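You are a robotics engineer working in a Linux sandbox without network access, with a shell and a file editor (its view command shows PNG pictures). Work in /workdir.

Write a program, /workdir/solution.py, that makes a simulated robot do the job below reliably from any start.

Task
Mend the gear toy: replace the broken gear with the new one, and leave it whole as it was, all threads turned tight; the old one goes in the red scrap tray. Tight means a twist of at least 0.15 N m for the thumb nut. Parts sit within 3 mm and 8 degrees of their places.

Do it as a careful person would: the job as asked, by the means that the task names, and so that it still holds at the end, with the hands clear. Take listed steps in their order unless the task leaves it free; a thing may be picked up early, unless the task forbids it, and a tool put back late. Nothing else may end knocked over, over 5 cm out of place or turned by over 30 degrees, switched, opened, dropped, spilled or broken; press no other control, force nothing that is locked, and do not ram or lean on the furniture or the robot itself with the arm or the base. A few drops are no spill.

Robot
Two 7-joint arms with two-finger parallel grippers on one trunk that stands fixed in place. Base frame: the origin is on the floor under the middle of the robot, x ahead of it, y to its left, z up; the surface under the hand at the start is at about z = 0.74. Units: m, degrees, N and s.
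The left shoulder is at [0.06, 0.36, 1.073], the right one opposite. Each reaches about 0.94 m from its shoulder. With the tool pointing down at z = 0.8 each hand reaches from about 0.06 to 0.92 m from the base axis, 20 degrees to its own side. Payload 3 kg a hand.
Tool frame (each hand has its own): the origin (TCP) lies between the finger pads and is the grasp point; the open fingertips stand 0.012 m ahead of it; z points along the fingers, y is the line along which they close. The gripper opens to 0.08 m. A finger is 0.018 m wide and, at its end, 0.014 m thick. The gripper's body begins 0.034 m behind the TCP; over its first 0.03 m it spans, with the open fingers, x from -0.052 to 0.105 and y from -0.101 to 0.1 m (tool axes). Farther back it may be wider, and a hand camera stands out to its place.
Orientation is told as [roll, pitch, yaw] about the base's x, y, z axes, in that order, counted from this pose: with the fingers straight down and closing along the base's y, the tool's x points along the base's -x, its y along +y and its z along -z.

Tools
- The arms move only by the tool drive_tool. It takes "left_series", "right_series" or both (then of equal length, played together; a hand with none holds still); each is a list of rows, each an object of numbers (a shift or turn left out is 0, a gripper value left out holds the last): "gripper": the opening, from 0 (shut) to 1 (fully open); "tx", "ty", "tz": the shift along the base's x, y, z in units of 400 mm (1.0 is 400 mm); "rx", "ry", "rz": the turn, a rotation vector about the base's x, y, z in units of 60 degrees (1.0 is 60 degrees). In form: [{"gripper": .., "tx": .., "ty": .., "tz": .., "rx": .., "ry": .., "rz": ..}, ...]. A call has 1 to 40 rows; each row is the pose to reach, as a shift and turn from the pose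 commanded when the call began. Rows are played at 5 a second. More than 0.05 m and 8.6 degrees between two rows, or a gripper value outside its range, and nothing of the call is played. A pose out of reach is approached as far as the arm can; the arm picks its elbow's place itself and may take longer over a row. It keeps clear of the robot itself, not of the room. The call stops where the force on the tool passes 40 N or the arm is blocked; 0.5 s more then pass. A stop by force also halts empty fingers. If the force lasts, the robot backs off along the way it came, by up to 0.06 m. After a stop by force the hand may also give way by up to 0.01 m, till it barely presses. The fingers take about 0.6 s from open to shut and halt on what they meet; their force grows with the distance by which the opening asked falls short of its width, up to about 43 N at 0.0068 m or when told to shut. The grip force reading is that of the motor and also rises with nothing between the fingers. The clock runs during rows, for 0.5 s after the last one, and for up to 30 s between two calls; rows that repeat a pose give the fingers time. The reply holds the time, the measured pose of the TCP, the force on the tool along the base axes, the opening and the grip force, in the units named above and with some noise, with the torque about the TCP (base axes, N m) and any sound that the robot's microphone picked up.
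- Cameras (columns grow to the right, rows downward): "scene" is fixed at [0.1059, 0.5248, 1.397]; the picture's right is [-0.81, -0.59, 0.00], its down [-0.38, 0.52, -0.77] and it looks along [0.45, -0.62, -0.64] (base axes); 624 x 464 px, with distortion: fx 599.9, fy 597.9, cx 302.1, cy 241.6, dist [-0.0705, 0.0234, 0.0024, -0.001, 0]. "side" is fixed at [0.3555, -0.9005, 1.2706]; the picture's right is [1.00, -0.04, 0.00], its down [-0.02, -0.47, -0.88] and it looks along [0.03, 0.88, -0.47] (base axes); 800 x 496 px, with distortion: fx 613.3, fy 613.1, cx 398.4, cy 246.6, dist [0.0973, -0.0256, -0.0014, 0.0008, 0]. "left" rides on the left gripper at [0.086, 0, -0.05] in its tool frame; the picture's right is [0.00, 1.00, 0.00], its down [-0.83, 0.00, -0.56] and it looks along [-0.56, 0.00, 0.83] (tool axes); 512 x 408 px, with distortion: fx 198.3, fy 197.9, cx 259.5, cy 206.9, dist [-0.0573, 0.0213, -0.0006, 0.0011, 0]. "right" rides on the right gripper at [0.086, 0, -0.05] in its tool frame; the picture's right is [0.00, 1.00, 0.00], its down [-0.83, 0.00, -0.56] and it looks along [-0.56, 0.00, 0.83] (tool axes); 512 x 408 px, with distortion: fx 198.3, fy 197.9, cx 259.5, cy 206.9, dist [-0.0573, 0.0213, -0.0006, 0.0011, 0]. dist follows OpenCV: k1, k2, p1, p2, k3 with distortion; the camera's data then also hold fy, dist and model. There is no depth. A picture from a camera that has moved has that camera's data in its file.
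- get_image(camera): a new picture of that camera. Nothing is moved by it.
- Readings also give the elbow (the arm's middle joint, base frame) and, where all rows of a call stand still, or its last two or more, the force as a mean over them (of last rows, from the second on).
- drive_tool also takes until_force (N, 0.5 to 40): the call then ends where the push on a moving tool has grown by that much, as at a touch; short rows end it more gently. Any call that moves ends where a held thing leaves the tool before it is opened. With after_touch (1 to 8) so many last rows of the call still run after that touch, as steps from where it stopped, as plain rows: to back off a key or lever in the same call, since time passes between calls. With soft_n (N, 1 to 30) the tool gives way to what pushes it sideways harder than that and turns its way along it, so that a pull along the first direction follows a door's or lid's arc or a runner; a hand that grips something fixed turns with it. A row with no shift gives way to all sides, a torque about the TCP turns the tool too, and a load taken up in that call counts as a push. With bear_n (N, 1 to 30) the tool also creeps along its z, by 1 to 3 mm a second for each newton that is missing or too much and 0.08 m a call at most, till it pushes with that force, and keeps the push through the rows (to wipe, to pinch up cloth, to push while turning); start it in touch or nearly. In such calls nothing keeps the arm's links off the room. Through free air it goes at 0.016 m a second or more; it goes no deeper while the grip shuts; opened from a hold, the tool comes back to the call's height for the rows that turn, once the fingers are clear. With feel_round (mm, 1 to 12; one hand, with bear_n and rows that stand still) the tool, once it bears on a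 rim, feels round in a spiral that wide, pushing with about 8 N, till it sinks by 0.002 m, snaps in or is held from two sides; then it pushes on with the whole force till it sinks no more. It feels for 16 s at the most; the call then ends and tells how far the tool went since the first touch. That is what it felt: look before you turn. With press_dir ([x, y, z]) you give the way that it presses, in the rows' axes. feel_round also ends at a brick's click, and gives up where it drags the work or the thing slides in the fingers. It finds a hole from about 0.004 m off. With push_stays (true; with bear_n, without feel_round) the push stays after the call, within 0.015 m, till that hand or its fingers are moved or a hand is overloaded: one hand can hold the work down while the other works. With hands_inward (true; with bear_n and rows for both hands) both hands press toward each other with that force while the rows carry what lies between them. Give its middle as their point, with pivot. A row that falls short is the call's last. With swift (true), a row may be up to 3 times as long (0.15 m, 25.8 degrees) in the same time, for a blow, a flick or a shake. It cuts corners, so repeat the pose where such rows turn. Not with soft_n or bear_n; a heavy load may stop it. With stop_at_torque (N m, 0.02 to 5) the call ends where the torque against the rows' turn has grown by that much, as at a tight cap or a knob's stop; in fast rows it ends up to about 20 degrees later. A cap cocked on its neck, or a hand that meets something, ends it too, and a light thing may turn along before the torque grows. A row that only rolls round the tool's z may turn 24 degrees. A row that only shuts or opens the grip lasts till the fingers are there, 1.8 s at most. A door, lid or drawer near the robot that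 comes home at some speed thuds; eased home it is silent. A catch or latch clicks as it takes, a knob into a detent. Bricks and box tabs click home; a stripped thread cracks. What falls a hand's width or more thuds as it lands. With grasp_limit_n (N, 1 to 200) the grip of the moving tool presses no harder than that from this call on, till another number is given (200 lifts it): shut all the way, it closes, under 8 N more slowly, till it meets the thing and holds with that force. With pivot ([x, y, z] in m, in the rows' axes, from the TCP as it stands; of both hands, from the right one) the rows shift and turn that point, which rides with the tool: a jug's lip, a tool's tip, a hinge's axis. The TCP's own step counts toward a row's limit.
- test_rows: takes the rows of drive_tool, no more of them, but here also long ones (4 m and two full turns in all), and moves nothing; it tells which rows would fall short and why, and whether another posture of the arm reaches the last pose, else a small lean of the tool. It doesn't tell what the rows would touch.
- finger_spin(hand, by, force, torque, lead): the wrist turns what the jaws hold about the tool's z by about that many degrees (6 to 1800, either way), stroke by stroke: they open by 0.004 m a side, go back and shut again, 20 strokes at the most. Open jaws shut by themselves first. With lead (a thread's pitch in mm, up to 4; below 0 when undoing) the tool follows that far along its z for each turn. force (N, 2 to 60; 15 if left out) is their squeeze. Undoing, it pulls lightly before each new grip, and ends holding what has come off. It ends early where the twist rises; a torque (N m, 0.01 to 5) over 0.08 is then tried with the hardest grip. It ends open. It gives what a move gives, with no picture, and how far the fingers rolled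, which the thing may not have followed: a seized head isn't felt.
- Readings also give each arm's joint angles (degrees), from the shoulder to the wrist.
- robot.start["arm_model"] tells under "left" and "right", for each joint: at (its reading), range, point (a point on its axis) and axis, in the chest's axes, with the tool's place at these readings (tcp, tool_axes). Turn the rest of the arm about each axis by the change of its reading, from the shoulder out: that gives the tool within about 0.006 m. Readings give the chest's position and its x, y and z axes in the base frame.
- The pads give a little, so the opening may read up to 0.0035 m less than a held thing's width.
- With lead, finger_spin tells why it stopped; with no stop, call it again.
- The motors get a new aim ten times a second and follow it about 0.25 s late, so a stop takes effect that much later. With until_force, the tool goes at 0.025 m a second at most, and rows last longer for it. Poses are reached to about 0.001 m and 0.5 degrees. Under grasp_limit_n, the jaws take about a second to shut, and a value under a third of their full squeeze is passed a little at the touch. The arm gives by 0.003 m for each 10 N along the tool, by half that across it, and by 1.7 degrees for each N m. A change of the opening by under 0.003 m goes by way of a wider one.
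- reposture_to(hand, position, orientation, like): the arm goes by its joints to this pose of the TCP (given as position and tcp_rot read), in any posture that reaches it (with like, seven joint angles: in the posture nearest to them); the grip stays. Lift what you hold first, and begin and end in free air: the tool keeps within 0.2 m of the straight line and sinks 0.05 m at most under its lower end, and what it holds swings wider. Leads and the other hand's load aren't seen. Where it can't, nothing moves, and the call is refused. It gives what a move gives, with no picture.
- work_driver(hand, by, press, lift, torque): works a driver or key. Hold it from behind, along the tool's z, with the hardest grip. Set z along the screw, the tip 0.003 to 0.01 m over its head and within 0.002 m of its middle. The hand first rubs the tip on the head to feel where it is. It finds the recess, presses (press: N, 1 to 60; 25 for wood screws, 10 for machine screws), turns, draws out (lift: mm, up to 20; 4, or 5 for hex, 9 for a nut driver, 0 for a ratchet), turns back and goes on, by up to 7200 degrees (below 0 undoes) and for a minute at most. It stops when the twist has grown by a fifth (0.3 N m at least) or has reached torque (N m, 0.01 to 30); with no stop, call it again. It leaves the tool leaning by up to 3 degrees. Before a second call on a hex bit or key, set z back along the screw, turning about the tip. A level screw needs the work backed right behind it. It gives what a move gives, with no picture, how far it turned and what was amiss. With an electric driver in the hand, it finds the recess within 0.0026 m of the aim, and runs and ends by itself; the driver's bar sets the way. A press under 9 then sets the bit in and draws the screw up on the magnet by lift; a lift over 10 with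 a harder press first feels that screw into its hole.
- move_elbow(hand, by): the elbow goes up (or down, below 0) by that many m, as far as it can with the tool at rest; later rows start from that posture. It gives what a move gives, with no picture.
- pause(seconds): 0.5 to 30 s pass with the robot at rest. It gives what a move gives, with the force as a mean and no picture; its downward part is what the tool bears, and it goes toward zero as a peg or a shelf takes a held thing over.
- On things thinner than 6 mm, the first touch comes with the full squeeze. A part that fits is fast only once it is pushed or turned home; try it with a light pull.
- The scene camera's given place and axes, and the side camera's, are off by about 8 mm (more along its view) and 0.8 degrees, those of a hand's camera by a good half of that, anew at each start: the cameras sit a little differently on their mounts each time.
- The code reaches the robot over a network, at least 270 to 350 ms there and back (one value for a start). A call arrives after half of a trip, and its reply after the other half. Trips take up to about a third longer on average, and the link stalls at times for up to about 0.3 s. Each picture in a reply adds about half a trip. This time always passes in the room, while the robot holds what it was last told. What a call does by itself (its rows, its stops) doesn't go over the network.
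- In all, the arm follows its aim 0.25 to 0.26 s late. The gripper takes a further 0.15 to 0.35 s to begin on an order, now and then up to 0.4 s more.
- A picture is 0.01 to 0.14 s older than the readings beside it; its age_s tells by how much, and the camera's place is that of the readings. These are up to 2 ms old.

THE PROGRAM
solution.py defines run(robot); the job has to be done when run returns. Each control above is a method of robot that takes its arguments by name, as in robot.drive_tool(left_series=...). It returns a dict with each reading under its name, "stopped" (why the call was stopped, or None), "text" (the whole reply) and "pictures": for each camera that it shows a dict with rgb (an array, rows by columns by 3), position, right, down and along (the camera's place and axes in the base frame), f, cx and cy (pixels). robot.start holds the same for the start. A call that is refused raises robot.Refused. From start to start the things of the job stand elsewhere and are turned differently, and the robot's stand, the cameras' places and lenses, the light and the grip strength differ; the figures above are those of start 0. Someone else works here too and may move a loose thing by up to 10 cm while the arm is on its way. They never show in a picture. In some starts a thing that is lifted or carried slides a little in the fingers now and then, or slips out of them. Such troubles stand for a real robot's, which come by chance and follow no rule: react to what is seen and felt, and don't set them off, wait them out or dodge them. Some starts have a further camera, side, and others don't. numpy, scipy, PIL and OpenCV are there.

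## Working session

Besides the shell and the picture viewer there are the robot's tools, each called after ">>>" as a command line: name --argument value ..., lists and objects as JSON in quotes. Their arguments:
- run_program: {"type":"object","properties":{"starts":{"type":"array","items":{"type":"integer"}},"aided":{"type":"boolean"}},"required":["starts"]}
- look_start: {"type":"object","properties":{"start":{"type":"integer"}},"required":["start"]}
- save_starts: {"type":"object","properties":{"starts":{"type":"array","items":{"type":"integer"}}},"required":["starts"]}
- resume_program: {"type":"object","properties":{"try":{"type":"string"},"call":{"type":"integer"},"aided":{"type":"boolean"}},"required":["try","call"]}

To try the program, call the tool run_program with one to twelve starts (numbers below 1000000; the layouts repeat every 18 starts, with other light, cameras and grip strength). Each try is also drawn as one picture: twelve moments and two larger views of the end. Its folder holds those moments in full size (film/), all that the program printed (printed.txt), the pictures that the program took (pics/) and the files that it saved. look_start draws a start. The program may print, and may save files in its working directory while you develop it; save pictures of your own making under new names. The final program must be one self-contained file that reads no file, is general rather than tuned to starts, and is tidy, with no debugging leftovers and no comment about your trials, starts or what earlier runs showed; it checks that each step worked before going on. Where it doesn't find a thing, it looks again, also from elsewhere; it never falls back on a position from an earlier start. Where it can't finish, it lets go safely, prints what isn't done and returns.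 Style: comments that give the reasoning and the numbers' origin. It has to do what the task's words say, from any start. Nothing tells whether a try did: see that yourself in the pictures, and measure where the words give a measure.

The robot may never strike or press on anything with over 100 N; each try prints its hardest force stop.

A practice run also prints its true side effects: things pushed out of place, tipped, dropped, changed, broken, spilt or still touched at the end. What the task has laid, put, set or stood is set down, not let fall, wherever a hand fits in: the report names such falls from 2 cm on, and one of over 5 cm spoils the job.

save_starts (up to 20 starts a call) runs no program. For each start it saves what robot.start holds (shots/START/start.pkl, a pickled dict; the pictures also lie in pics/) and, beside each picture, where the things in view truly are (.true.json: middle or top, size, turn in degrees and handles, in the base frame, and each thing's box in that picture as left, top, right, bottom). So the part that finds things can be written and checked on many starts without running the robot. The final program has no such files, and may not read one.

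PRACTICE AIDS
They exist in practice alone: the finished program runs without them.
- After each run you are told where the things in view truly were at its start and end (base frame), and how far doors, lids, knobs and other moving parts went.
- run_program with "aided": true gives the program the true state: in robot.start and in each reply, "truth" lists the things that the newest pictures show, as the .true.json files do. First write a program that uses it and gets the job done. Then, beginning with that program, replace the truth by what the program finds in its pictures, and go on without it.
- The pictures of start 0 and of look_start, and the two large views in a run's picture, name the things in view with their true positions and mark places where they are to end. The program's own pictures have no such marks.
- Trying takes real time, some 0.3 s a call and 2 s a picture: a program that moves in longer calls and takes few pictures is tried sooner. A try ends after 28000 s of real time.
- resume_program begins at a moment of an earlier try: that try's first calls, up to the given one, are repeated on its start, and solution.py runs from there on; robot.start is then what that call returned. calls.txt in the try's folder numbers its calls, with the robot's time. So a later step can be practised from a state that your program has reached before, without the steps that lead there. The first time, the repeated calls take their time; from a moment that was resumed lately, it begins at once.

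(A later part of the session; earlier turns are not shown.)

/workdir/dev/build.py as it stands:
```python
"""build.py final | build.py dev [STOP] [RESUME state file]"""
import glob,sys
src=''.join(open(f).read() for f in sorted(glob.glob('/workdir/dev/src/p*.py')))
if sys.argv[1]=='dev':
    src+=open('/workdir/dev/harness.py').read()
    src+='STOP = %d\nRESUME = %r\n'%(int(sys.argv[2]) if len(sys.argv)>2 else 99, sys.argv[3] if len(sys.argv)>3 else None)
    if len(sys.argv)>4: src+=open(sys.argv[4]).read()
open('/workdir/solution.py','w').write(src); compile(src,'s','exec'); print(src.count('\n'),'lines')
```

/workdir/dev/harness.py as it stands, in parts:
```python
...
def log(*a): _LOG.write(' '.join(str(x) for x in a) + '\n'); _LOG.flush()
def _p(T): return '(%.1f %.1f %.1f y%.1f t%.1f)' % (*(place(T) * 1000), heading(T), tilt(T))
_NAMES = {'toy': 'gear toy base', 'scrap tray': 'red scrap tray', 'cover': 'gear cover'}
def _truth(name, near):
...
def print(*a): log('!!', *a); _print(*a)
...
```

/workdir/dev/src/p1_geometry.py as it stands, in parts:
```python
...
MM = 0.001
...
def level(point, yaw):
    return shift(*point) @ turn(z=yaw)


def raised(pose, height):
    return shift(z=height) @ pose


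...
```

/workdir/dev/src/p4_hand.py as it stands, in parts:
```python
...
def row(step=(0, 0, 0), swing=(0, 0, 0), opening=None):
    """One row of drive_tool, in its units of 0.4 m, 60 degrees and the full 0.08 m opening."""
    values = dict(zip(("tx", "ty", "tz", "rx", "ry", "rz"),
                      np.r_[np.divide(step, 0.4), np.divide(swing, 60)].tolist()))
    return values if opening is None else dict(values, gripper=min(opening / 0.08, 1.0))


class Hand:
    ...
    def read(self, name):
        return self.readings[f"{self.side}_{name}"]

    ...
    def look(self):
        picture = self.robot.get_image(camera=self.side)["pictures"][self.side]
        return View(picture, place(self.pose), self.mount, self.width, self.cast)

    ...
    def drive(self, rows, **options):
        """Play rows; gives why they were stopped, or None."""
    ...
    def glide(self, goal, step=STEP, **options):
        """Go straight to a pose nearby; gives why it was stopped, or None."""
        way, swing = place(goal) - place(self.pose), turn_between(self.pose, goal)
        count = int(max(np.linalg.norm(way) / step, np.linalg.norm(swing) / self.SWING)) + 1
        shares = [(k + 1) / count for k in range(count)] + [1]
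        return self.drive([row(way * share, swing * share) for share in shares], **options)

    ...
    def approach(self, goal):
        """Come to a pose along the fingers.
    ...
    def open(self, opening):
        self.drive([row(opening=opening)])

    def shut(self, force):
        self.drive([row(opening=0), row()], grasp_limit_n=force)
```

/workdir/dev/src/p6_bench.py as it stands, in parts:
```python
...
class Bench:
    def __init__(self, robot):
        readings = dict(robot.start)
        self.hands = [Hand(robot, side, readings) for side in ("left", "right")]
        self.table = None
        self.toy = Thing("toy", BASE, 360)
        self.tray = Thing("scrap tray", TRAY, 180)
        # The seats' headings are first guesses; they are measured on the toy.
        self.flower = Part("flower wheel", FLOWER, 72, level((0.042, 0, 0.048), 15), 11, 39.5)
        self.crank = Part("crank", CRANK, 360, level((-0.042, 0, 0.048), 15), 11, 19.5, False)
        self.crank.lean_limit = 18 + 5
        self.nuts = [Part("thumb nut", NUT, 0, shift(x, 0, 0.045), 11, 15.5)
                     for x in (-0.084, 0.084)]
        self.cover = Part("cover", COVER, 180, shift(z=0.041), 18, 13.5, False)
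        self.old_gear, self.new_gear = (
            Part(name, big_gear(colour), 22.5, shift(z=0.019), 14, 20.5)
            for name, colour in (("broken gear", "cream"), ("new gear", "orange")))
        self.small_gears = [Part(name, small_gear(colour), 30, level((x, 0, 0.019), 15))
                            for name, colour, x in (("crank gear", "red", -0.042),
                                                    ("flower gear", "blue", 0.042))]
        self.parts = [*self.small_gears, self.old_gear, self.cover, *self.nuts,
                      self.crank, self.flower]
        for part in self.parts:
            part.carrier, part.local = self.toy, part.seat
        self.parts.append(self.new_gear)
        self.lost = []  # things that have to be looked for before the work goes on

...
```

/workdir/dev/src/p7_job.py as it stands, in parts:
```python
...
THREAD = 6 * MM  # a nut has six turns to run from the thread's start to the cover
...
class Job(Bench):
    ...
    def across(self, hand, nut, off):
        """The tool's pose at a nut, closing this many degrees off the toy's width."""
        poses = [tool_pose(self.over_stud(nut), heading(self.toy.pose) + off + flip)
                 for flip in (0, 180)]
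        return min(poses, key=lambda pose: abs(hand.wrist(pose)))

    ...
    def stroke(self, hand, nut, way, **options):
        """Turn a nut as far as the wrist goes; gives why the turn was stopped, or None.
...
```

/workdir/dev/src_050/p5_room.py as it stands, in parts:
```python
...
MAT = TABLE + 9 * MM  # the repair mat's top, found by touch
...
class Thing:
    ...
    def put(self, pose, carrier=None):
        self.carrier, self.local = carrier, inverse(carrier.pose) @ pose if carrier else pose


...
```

View /workdir/runs/051_start301/film.png

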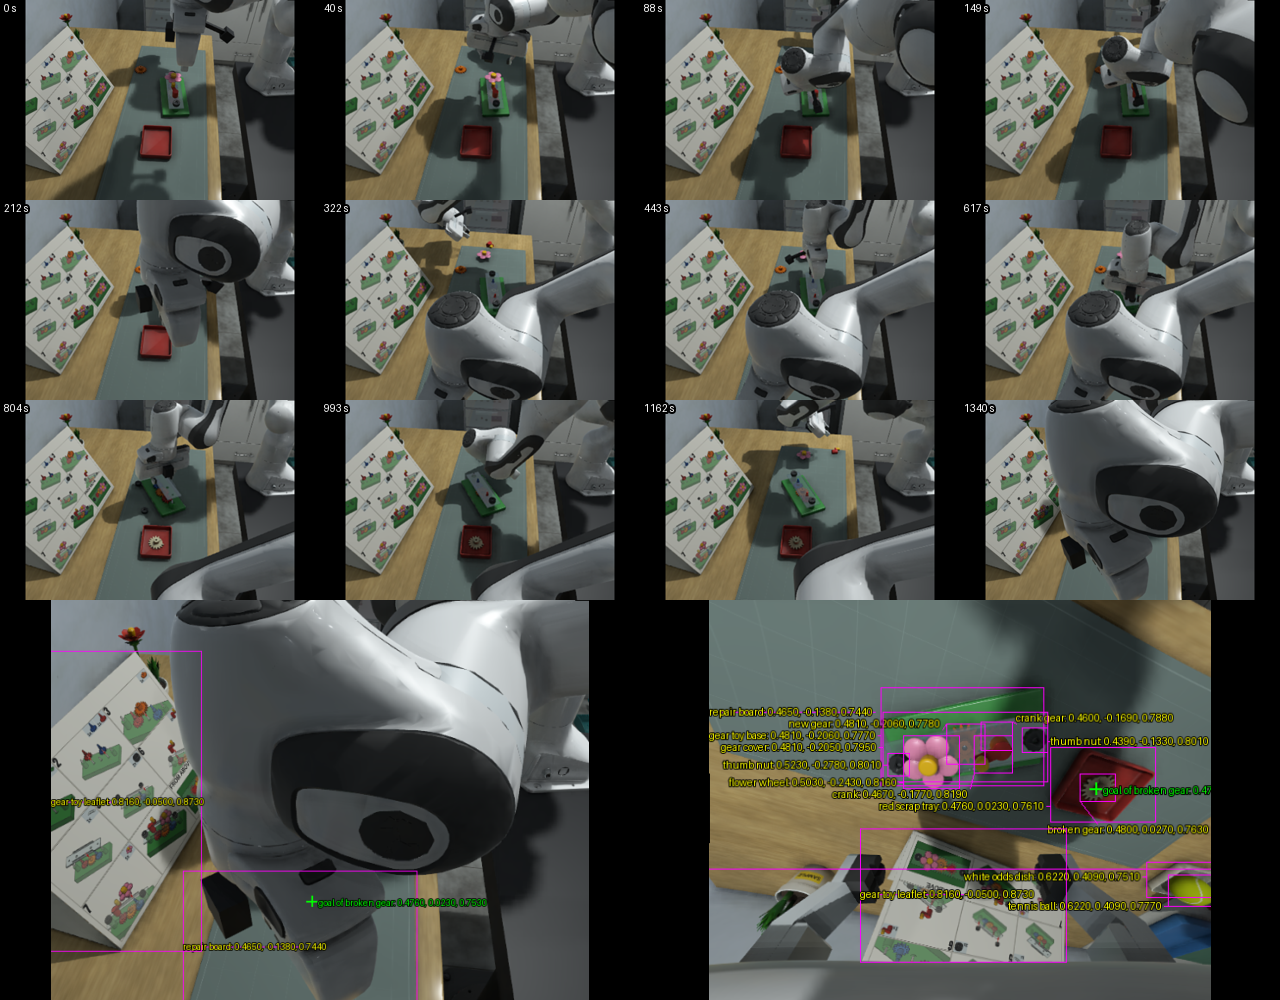

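```bash
cd /workdir; python3 - <<'E'
import glob,re,collections
tot=collections.Counter()
for f in sorted(glob.glob('runs/0[45]*_start*/log.txt')):
    step=None;seq={}
    for l in open(f):
        if l.startswith('=='): step=int(l.split()[1])
        if step in (3,4):
            if "'grasp_limit_n': 12}" in l: seq.setdefault(step,[]).append('s')
            elif " x8 " in l or " x7 " in l:
                if "{'until_force': 2}" in l:
                    m=re.search(r'stopped in row (\d+)',l); seq.setdefault(step,[]).append('p'+m[1] if m else 'OFF')
            elif l.startswith('!!'): seq.setdefault(step,[]).append('!')
    for k,v in seq.items():
        s=''.join(v); tot[(k,s)]+=1
        if s.count('s')>8 or '!' in s: print(f[5:-8],k,s)
for k,v in sorted(tot.items()): print(k,v)
E
cat > dev/x_309.py <<'E'
def _show(job, tag):
    job.hands[1].look()
    log('   TRUTH', tag, [(t['name'], t['centre'], t['yaw'], t['tilt']) for t in _TR[0] if t['name'] in ('gear toy base', 'thumb nut')][:2])
def HOOK(job, index):
    if index == 4:
        hand = job.hands[1]; nut = job.nuts[0]
        hand.drive([row()]); hand.squeezing = False
        job.toy.put(level((0.4626, -0.1762, MAT), -97.8))
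        _show(job, 'start')
        nut.local = raised(nut.seat, THREAD)
        hand.approach(job.across(hand, nut, -25))
        hand.shut(200)
        hand.drive([row((0, 0, -1.25 * MM * k)) for k in (1, 2, 3, 4)])
        for way in (1, -1, 1):
            for k in range(8):
                hand.drive([row(swing=(0, 0, way * 4)), row(swing=(0, 0, way * 4))])
            _show(job, 'turned %d' % way)
        return True
E
python3 dev/build.py dev 5 /workdir/runs/052_start309/state04.pkl dev/x_309.py
```

```text
040_start0 3 !!!!!!!!
040_start10 3 !!!!!!!!
040_start11 3 !!!!!!!!
040_start14 3 !!!!!!!!
040_start6 3 !!!!!!!!
040_start7 3 !!!!!!!!
040_start8 3 !!!!!!!!
041_start18 4 ssssssssp3sOFF
041_start21 4 ssssssssp3sOFF
041_start26 3 ssssssssp3sOFF
041_start28 3 ssssssssp3sOFF
041_start28 4 ssssssssp2sp2sp3sp3sOFF
041_start35 4 ssssssssp3sOFF!
042_start36 4 sssssssssOFF
042_start41 3 ssssssssp3sOFF!
042_start47 4 ssssssssp4sOFF
042_start50 4 ssssssssp3sOFF
042_start52 4 ssssssssp3sOFF
044_start38 3 ssssssssp2sOFF!
044_start39 3 ssssssssp3sp3sOFF!
044_start40 3 ssssssssOFF!
044_start41 3 ssssssssOFF!
045_start36 3 ssssssssp2sOFF
045_start36 4 ssssssssp3sOFF
045_start39 3 ssssssssp3sp4sp2sOFF
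045_start39 4 ssssssssp3sOFF
045_start43 4 ssssssssp3sOFF
045_start44 3 ssssssssp3sp2sOFF
045_start48 3 ssssssssp2sOFF
045_start48 4 ssssssssp2sOFF
045_start53 3 ssssssssp3sOFF
045_start53 4 ssssssssp3sOFF
046_start112 3 ssssssssp2sOFF
046_start120 3 ssssssssp3sOFF
046_start123 4 ssssssssp1sOFF
046_start125 3 ssssssssp2sOFF
048_start115 3 ssssssssp4sOFF
048_start201 3 ssssssssp3sOFF
048_start203 3 ssssssssp3sOFF
048_start204 4 ssssssssp2sOFF
048_start207 3 ssssssssp4sOFF
048_start213 3 ssssssssp3sp2sOFF
048_start215 4 ssssssssp6sOFF
052_start309 4 ssssssssp2sOFF
053_start309 4 !sp2s!sp2sp4sOFF!
(3, '!!!!!!!!') 7
(3, 'ssssssssOFF') 43
(3, 'ssssssssOFF!') 2
(3, 'ssssssssp2sOFF') 4
(3, 'ssssssssp2sOFF!') 1
(3, 'ssssssssp3sOFF') 6
(3, 'ssssssssp3sOFF!') 1
(3, 'ssssssssp3sp2sOFF') 2
(3, 'ssssssssp3sp3sOFF!') 1
(3, 'ssssssssp3sp4sp2sOFF') 1
(3, 'ssssssssp4sOFF') 2
(4, '!sp2s!sp2sp4sOFF!') 1
(4, 'ssssssssOFF') 42
(4, 'ssssssssp1sOFF') 1
(4, 'ssssssssp2sOFF') 3
(4, 'ssssssssp2sp2sp3sp3sOFF') 1
(4, 'ssssssssp3sOFF') 8
(4, 'ssssssssp3sOFF!') 1
(4, 'ssssssssp4sOFF') 1
(4, 'ssssssssp6sOFF') 1
(4, 'sssssssssOFF') 1
2079 lines
```

>>> resume_program --try "051_start309" --call 195 --aided true

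```text
start 309: the program ran to its end; ended at 506 s after 35 calls; force stops 0; side effects: sp nut1 is still touched; picture: runs/054_start309/film.png
truly, at the start (base frame, m): gear toy base middle [0.437, -0.175, 0.777], turned -100.0 degrees; crank gear middle [0.445, -0.134, 0.788], turned -85.0 degrees; flower gear middle [0.43, -0.216, 0.788], turned -85.0 degrees; new gear middle [0.468, -0.34, 0.759], turned 55.0 degrees; gear cover middle [0.437, -0.175, 0.795], turned -100.0 degrees; thumb nut middle [0.452, -0.092, 0.801], turned -100.0 degrees; thumb nut middle [0.423, -0.258, 0.801], turned -100.0 degrees; crank middle [0.445, -0.144, 0.819], turned -85.0 degrees; flower wheel middle [0.43, -0.218, 0.816], turned -85.0 degrees; broken gear middle [0.44, -0.176, 0.778], turned -100.0 degrees; scrap top [0.531, 0.035, 0.753], turned 87.0 degrees; red scrap tray middle [0.531, 0.035, 0.761], turned 87.0 degrees; repair board middle [0.469, -0.129, 0.744], turned -89.0 degrees; gear toy leaflet middle [0.835, -0.005, 0.873], turned -79.0 degrees
truly, at the end (base frame, m): gear toy base middle [0.463, -0.176, 0.777], turned -98.0 degrees; crank gear middle [0.469, -0.135, 0.788], turned -84.0 degrees; flower gear middle [0.457, -0.218, 0.788], turned -84.0 degrees; new gear middle [0.468, -0.34, 0.759], turned 55.0 degrees; gear cover middle [0.463, -0.176, 0.795], turned -98.0 degrees; thumb nut middle [0.475, -0.093, 0.807], turned 43.0 degrees; thumb nut middle [0.524, -0.287, 0.756], turned 8.0 degrees; crank middle [0.362, 0.014, 0.771], turned -84.0 degrees; flower wheel middle [0.451, -0.438, 0.768], turned -85.0 degrees; broken gear middle [0.466, -0.177, 0.778], turned -99.0 degrees; scrap top [0.532, 0.035, 0.753], turned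 87.0 degrees; repair board middle [0.469, -0.129, 0.744], turned -89.0 degrees; red scrap tray middle [0.532, 0.035, 0.761], turned 87.0 degrees; tennis ball middle [0.726, 0.383, 0.777], turned 90.0 degrees; white odds dish middle [0.726, 0.383, 0.751], turned -89.0 degrees; gear toy leaflet middle [0.835, -0.005, 0.873], turned -79.0 degrees
DONE 504.9 real 132 cpu 1 mem 107
```

```bash
cd /workdir; cat > dev/l.sh <<'E'
cut -c1-330 $(ls -d runs/$(printf %03d $1)_start*|head -1)/log.txt | sed -e 's/ j \[[^]]*\]//' -e "s/the commanded pose now lies.*//" -e "s/gear toy base/toy/; s/thumb nut/nut/g; s/gear cover/cover/; s/ (right hand): the force on the tool changed by as much as was asked//" | grep -v "^resume\|pic[0-9]" | cut -c1-${2:-190}
E
chmod +x dev/l.sh; dev/l.sh 54
```

```text
#142 461s r x1 [0.4755, -0.0938, 0.8614] [0.3, 0.2, 57.1] w 0.0332 F [0.11, 0.07, 0.29] Tz 0.03  
   TRUTH start [('toy', [0.463, -0.176, 0.777], -98.0, 0), ('nut', [0.474, -0.093, 0.807], 40.0, 0)]
#144 464s r x9 [0.4743, -0.0919, 0.8236] [0.2, -0.3, 57.1] w 0.0332 F [0.4, -0.1, -0.3] Tz 0.0 {'until_force': 6} 
#145 466s r x3 [0.4735, -0.0943, 0.8188] [-0.3, -0.2, 57.1] w 0.0332 F [-0.5, -0.7, -0.3] Tz -0.02 {'until_force': 6} 
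#146 467s r x2 [0.4738, -0.0922, 0.8155] [-0.2, 0.3, 57.1] w 0.0332 F [0.5, -0.2, 0.2] Tz 0.0 {'until_force': 6} 
#147 469s r x2 [0.4733, -0.0931, 0.8157] [0.3, 0.2, 57.6] w 0.0332 F [0.2, -0.2, 0.4] Tz -0.02 {'until_force': 6} 
#148 470s r x2 [0.4732, -0.0933, 0.8156] [0.3, -0.3, 57.5] w 0.0247 F [0.05, 0.04, 0.21] Tz -0.05 {'grasp_limit_n': 200} 
#149 472s r x4 [0.4733, -0.0932, 0.8155] [0.3, -0.1, 57.4] w 0.0247 F [-6.1, -5.5, 13.3] Tz -0.02  
#150 473s r x2 [0.4739, -0.0925, 0.8154] [0.5, 0.0, 61.0] w 0.0249 F [-8.0, -2.7, 14.1] Tz -0.23  
#151 475s r x2 [0.4743, -0.0918, 0.8152] [0.3, -0.2, 64.9] w 0.0253 F [-3.9, -1.3, 12.1] Tz -0.23  
#152 476s r x2 [0.4744, -0.0914, 0.8148] [0.3, -0.2, 69.1] w 0.0251 F [-2.9, 3.1, 7.5] Tz -0.23  
#153 477s r x2 [0.4743, -0.0918, 0.8143] [0.0, -0.2, 73.2] w 0.0254 F [-2.2, 1.8, 8.1] Tz -0.21  
#154 479s r x2 [0.4743, -0.0916, 0.8142] [-0.1, -0.2, 77.2] w 0.0253 F [-0.6, 1.7, 7.6] Tz -0.16  
#155 480s r x2 [0.4742, -0.0921, 0.8142] [0.0, -0.3, 81.2] w 0.0249 F [-1.9, 2.3, 7.4] Tz -0.08  
#156 481s r x2 [0.4742, -0.0916, 0.8142] [-0.2, -0.3, 85.1] w 0.0247 F [-2.2, 3.1, 8.5] Tz -0.27  
#157 483s r x2 [0.4742, -0.0914, 0.8142] [0.0, 0.1, 88.7] w 0.0247 F [-1.5, 3.4, 9.0] Tz -0.41  
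   TRUTH turned 1 [('toy', [0.463, -0.176, 0.777], -98.0, 0), ('nut', [0.474, -0.093, 0.807], 41.0, 0)]
#159 485s r x2 [0.4744, -0.0915, 0.8142] [0.1, 0.0, 85.8] w 0.0247 F [-3.7, 0.0, 9.7] Tz -0.06  
#160 486s r x2 [0.4746, -0.0916, 0.8142] [-0.1, -0.1, 81.7] w 0.0247 F [-3.1, 2.0, 9.2] Tz 0.03  
#161 487s r x2 [0.4747, -0.0916, 0.8142] [0.1, -0.3, 77.5] w 0.0247 F [-2.3, -0.5, 8.6] Tz -0.04  
#162 488s r x2 [0.4748, -0.0916, 0.8142] [0.1, -0.3, 73.7] w 0.0247 F [-2.0, 0.2, 6.1] Tz 0.01  
#163 490s r x2 [0.4748, -0.0914, 0.8143] [-0.2, -0.1, 69.5] w 0.0247 F [-1.0, -1.4, 8.8] Tz 0.01  
#164 491s r x2 [0.4749, -0.0915, 0.8142] [0.1, -0.4, 65.6] w 0.0247 F [-2.4, -1.4, 8.8] Tz -0.02  
#165 492s r x2 [0.475, -0.0915, 0.8142] [0.0, -0.2, 61.7] w 0.0247 F [0.0, 1.4, 8.6] Tz -0.03  
#166 494s r x2 [0.4751, -0.0916, 0.8142] [0.0, -0.3, 57.7] w 0.0247 F [-0.1, 0.4, 9.3] Tz 0.0  
   TRUTH turned -1 [('toy', [0.463, -0.176, 0.777], -98.0, 0), ('nut', [0.474, -0.093, 0.807], 10.0, 0)]
#168 496s r x2 [0.475, -0.0916, 0.8142] [0.2, -0.3, 61.3] w 0.0247 F [0.4, 1.9, 5.7] Tz -0.04  
#169 497s r x2 [0.475, -0.0915, 0.8142] [0.1, -0.3, 65.6] w 0.0247 F [-1.6, 1.8, 6.1] Tz 0.05  
#170 498s r x2 [0.4748, -0.0915, 0.8142] [-0.3, -0.1, 69.6] w 0.0247 F [-0.4, 0.4, 5.5] Tz 0.0  
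#171 500s r x2 [0.4748, -0.0916, 0.8143] [-0.1, -0.3, 73.6] w 0.0247 F [-1.4, 1.4, 5.1] Tz -0.05  
#172 501s r x2 [0.4747, -0.0915, 0.8143] [0.0, -0.2, 77.5] w 0.0247 F [-2.6, 0.7, 4.4] Tz -0.01  
#173 502s r x2 [0.4747, -0.0915, 0.8143] [-0.1, -0.1, 81.2] w 0.0247 F [-0.4, 1.9, 5.7] Tz -0.01  
#174 504s r x2 [0.4746, -0.0919, 0.8143] [-0.1, 0.0, 85.4] w 0.0247 F [0.7, 1.4, 6.0] Tz -0.02  
#175 505s r x2 [0.4745, -0.0919, 0.8143] [0.0, -0.1, 89.4] w 0.0247 F [-0.8, 0.7, 8.0] Tz 0.0  
   TRUTH turned 1 [('toy', [0.463, -0.176, 0.777], -98.0, 0), ('nut', [0.475, -0.093, 0.807], 43.0, 0)]
!! DONE 504.9 real 132 cpu 1 mem 107
```

```bash
cd /workdir; cat > dev/x_309.py <<'E'
def _show(job, tag):
    job.hands[1].look()
    log('   TRUTH', tag, [(t['name'], t['centre'], t['yaw'], t['tilt']) for t in _TR[0] if t['name'] in ('gear toy base', 'thumb nut')][:2])
def _pull(job, hand):
    rest = hand.pose
    hand.drive([row((0, 0, 1.5 * MM * min(k, 6))) for k in range(1, 10)])
    _show(job, 'pulled')
    if hand.read('mean force')[2] > -1: return True
    hand.glide(rest, 0.003)
def HOOK(job, index):
    if index == 4:
        hand = job.hands[1]; nut = job.nuts[0]
        hand.drive([row()]); hand.squeezing = False
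        job.toy.put(level((0.4626, -0.1762, MAT), -97.8))
        nut.local = raised(nut.seat, THREAD)
        hand.approach(job.across(hand, nut, -25))
        job.stroke(hand, nut, 1, stop_at_torque=0.07); _show(job, 'stroke')
        if _pull(job, hand): return True
        job.stroke(hand, nut, 1, stop_at_torque=0.07); _show(job, 'stroke')
        job.stroke(hand, nut, -1, stop_at_torque=0.07); _show(job, 'stroke back')
        for k in range(2):
            job.stroke(hand, nut, 1, stop_at_torque=0.07); _show(job, 'stroke')
        _pull(job, hand)
        return True
E
python3 dev/build.py dev 5 /workdir/runs/052_start309/state04.pkl dev/x_309.py; python3 - <<'E'
import glob,re,collections
tot=collections.Counter()
for f in sorted(glob.glob('/workdir/runs/04[5-8]_start*/log.txt')):
    step=None;seq={}
    for l in open(f):
        if l.startswith('=='): step=int(l.split()[1])
        if step in (9,10) and "'stop_at_torque': 0.07" in l:
            m=re.search(r'stopped in row (\d+)',l); seq.setdefault(step,[]).append('(%s)'%m[1] if m else 's')
    for k,v in seq.items(): tot[''.join(v)]+=1
print(tot)
E
```

```text
2085 lines
Counter({'sssssss(11)': 53, 'sssssss(12)': 7, 'sssssss(13)': 3, 'sssssss(14)': 1})
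```

>>> resume_program --try "051_start309" --call 195 --aided true

```text
start 309: the program ran to its end; ended at 517 s after 27 calls; force stops 0; side effects: sp nut1 is still touched; picture: runs/055_start309/film.png
truly, at the start (base frame, m): gear toy base middle [0.437, -0.175, 0.777], turned -100.0 degrees; crank gear middle [0.445, -0.134, 0.788], turned -85.0 degrees; flower gear middle [0.43, -0.216, 0.788], turned -85.0 degrees; new gear middle [0.468, -0.34, 0.759], turned 55.0 degrees; gear cover middle [0.437, -0.175, 0.795], turned -100.0 degrees; thumb nut middle [0.452, -0.092, 0.801], turned -100.0 degrees; thumb nut middle [0.423, -0.258, 0.801], turned -100.0 degrees; crank middle [0.445, -0.144, 0.819], turned -85.0 degrees; flower wheel middle [0.43, -0.218, 0.816], turned -85.0 degrees; broken gear middle [0.44, -0.176, 0.778], turned -100.0 degrees; scrap top [0.531, 0.035, 0.753], turned 87.0 degrees; red scrap tray middle [0.531, 0.035, 0.761], turned 87.0 degrees; repair board middle [0.469, -0.129, 0.744], turned -89.0 degrees; gear toy leaflet middle [0.835, -0.005, 0.873], turned -79.0 degrees
truly, at the end (base frame, m): gear toy base middle [0.462, -0.176, 0.777], turned -98.0 degrees; crank gear middle [0.468, -0.135, 0.788], turned -84.0 degrees; flower gear middle [0.456, -0.218, 0.788], turned -84.0 degrees; new gear middle [0.468, -0.34, 0.759], turned 55.0 degrees; gear cover middle [0.462, -0.176, 0.795], turned -98.0 degrees; thumb nut middle [0.474, -0.094, 0.816], turned -135.0 degrees; thumb nut middle [0.524, -0.287, 0.756], turned 8.0 degrees; crank middle [0.361, 0.014, 0.771], turned -84.0 degrees; flower wheel middle [0.451, -0.438, 0.768], turned -85.0 degrees; broken gear middle [0.465, -0.177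, 0.778], turned -99.0 degrees; scrap top [0.532, 0.035, 0.753], turned 87.0 degrees; repair board middle [0.469, -0.129, 0.744], turned -89.0 degrees; red scrap tray middle [0.532, 0.035, 0.761], turned 87.0 degrees; tennis ball middle [0.726, 0.383, 0.777], turned 90.0 degrees; white odds dish middle [0.726, 0.383, 0.751], turned -89.0 degrees; gear toy leaflet middle [0.835, -0.005, 0.873], turned -79.0 degrees
DONE 516.2 real 102 cpu 1 mem 107
```

```bash
cd /workdir; dev/l.sh 55 200
```

```text
#142 461s r x1 [0.4755, -0.0938, 0.8614] [0.3, 0.2, 57.1] w 0.0332 F [0.11, 0.07, 0.29] Tz 0.03  
#143 464s r x9 [0.4742, -0.0918, 0.8241] [0.2, -0.3, 57.2] w 0.0332 F [-0.1, 0.4, -0.7] Tz 0.0 {'until_force': 6} 
#144 465s r x3 [0.4734, -0.0941, 0.8183] [-0.3, -0.2, 57.2] w 0.0332 F [0.4, -0.3, -0.3] Tz 0.02 {'until_force': 6} 
#145 467s r x2 [0.4747, -0.0926, 0.8148] [-0.2, 0.3, 57.2] w 0.0332 F [-0.4, -0.1, -0.2] Tz 0.01 {'until_force': 6} 
#146 468s r x2 [0.4734, -0.0928, 0.8157] [0.3, 0.2, 57.2] w 0.0332 F [0.4, 0.0, 0.5] Tz 0.01 {'until_force': 6} 
#147 471s r x8 [0.4733, -0.0924, 0.8165] [0.3, 0.1, -63.7] w 0.0332 F [-0.1, 0.2, 0.6] Tz 0.02  
#148 473s r x14 [0.4735, -0.0918, 0.8159] [0.1, 0.1, -62.9] w 0.0258 F [-3.7, 3.0, 4.4] Tz -0.02 {'grasp_limit_n': 12, 'stop_at_torque': 0.07} ['stopped in row 3 (right hand): the torque grew by the a
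   TRUTH stroke [('toy', [0.463, -0.176, 0.777], -98.0, 0), ('nut', [0.474, -0.093, 0.807], 23.0, 0)]
#150 476s r x9 [0.4737, -0.0918, 0.8249] [0.3, 0.0, -62.8] w 0.0258 F [0.17, -0.75, -3.13] Tz -0.03  
   TRUTH pulled [('toy', [0.463, -0.175, 0.782], -98.0, 3), ('nut', [0.474, -0.093, 0.816], 23.0, 3)]
#152 479s r x5 [0.4733, -0.0907, 0.8169] [0.1, 0.1, -62.7] w 0.0258 F [0.7, 2.8, -0.2] Tz 0.0  
#153 481s r x3 [0.4743, -0.0917, 0.8149] [-0.1, 0.0, -63.3] w 0.0326 F [0.9, -0.1, 1.0] Tz 0.01  
#154 482s r x2 [0.4728, -0.0931, 0.8149] [0.0, 0.0, -62.8] w 0.0326 F [-0.1, -0.3, 0.0] Tz -0.01 {'until_force': 6} 
#155 484s r x2 [0.4736, -0.0924, 0.8146] [-0.1, 0.0, -63.3] w 0.0326 F [0.7, -0.6, 1.0] Tz 0.02 {'until_force': 6} 
#156 488s r x14 [0.4736, -0.093, 0.8167] [0.1, 0.3, -141.2] w 0.0256 F [0.2, 0.3, -0.2] Tz 0.03 {'grasp_limit_n': 12, 'stop_at_torque': 0.07} 
   TRUTH stroke [('toy', [0.462, -0.176, 0.777], -98.0, 0), ('nut', [0.473, -0.093, 0.808], -55.0, 0)]
#158 491s r x3 [0.4739, -0.0929, 0.8148] [0.1, 0.3, -141.2] w 0.0338 F [0.8, 0.0, 0.0] Tz 0.0  
#159 495s r x14 [0.4746, -0.0935, 0.8139] [0.2, 0.0, -63.4] w 0.0255 F [1.5, -1.3, 0.2] Tz 0.01 {'grasp_limit_n': 12, 'stop_at_torque': 0.07} 
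   TRUTH stroke back [('toy', [0.463, -0.177, 0.777], -98.0, 0), ('nut', [0.475, -0.094, 0.806], 23.0, 0)]
#161 498s r x3 [0.4738, -0.0936, 0.8156] [0.2, 0.0, -63.4] w 0.0325 F [0.5, 0.1, 0.2] Tz 0.01  
#162 503s r x14 [0.4743, -0.0936, 0.8164] [0.1, 0.4, -141.0] w 0.0255 F [-3.7, 0.6, 2.0] Tz 0.01 {'grasp_limit_n': 12, 'stop_at_torque': 0.07} 
   TRUTH stroke [('toy', [0.463, -0.176, 0.777], -98.0, 0), ('nut', [0.474, -0.093, 0.807], -55.0, 0)]
#164 508s r x15 [0.4731, -0.0935, 0.8157] [0.1, 0.2, -63.7] w 0.0336 F [0.6, 0.4, 0.0] Tz 0.05  
#165 513s r x14 [0.4735, -0.0935, 0.816] [0.2, 0.4, -141.6] w 0.0254 F [-0.1, 1.0, 0.5] Tz 0.01 {'grasp_limit_n': 12, 'stop_at_torque': 0.07} 
   TRUTH stroke [('toy', [0.462, -0.176, 0.777], -98.0, 0), ('nut', [0.474, -0.094, 0.808], -135.0, 0)]
#167 516s r x9 [0.4737, -0.0936, 0.8243] [0.2, 0.4, -141.7] w 0.0254 F [0.17, -0.06, -0.1] Tz -0.02  
   TRUTH pulled [('toy', [0.462, -0.176, 0.777], -98.0, 0), ('nut', [0.474, -0.094, 0.816], -135.0, 0)]
!! DONE 516.2 real 102 cpu 1 mem 107
```

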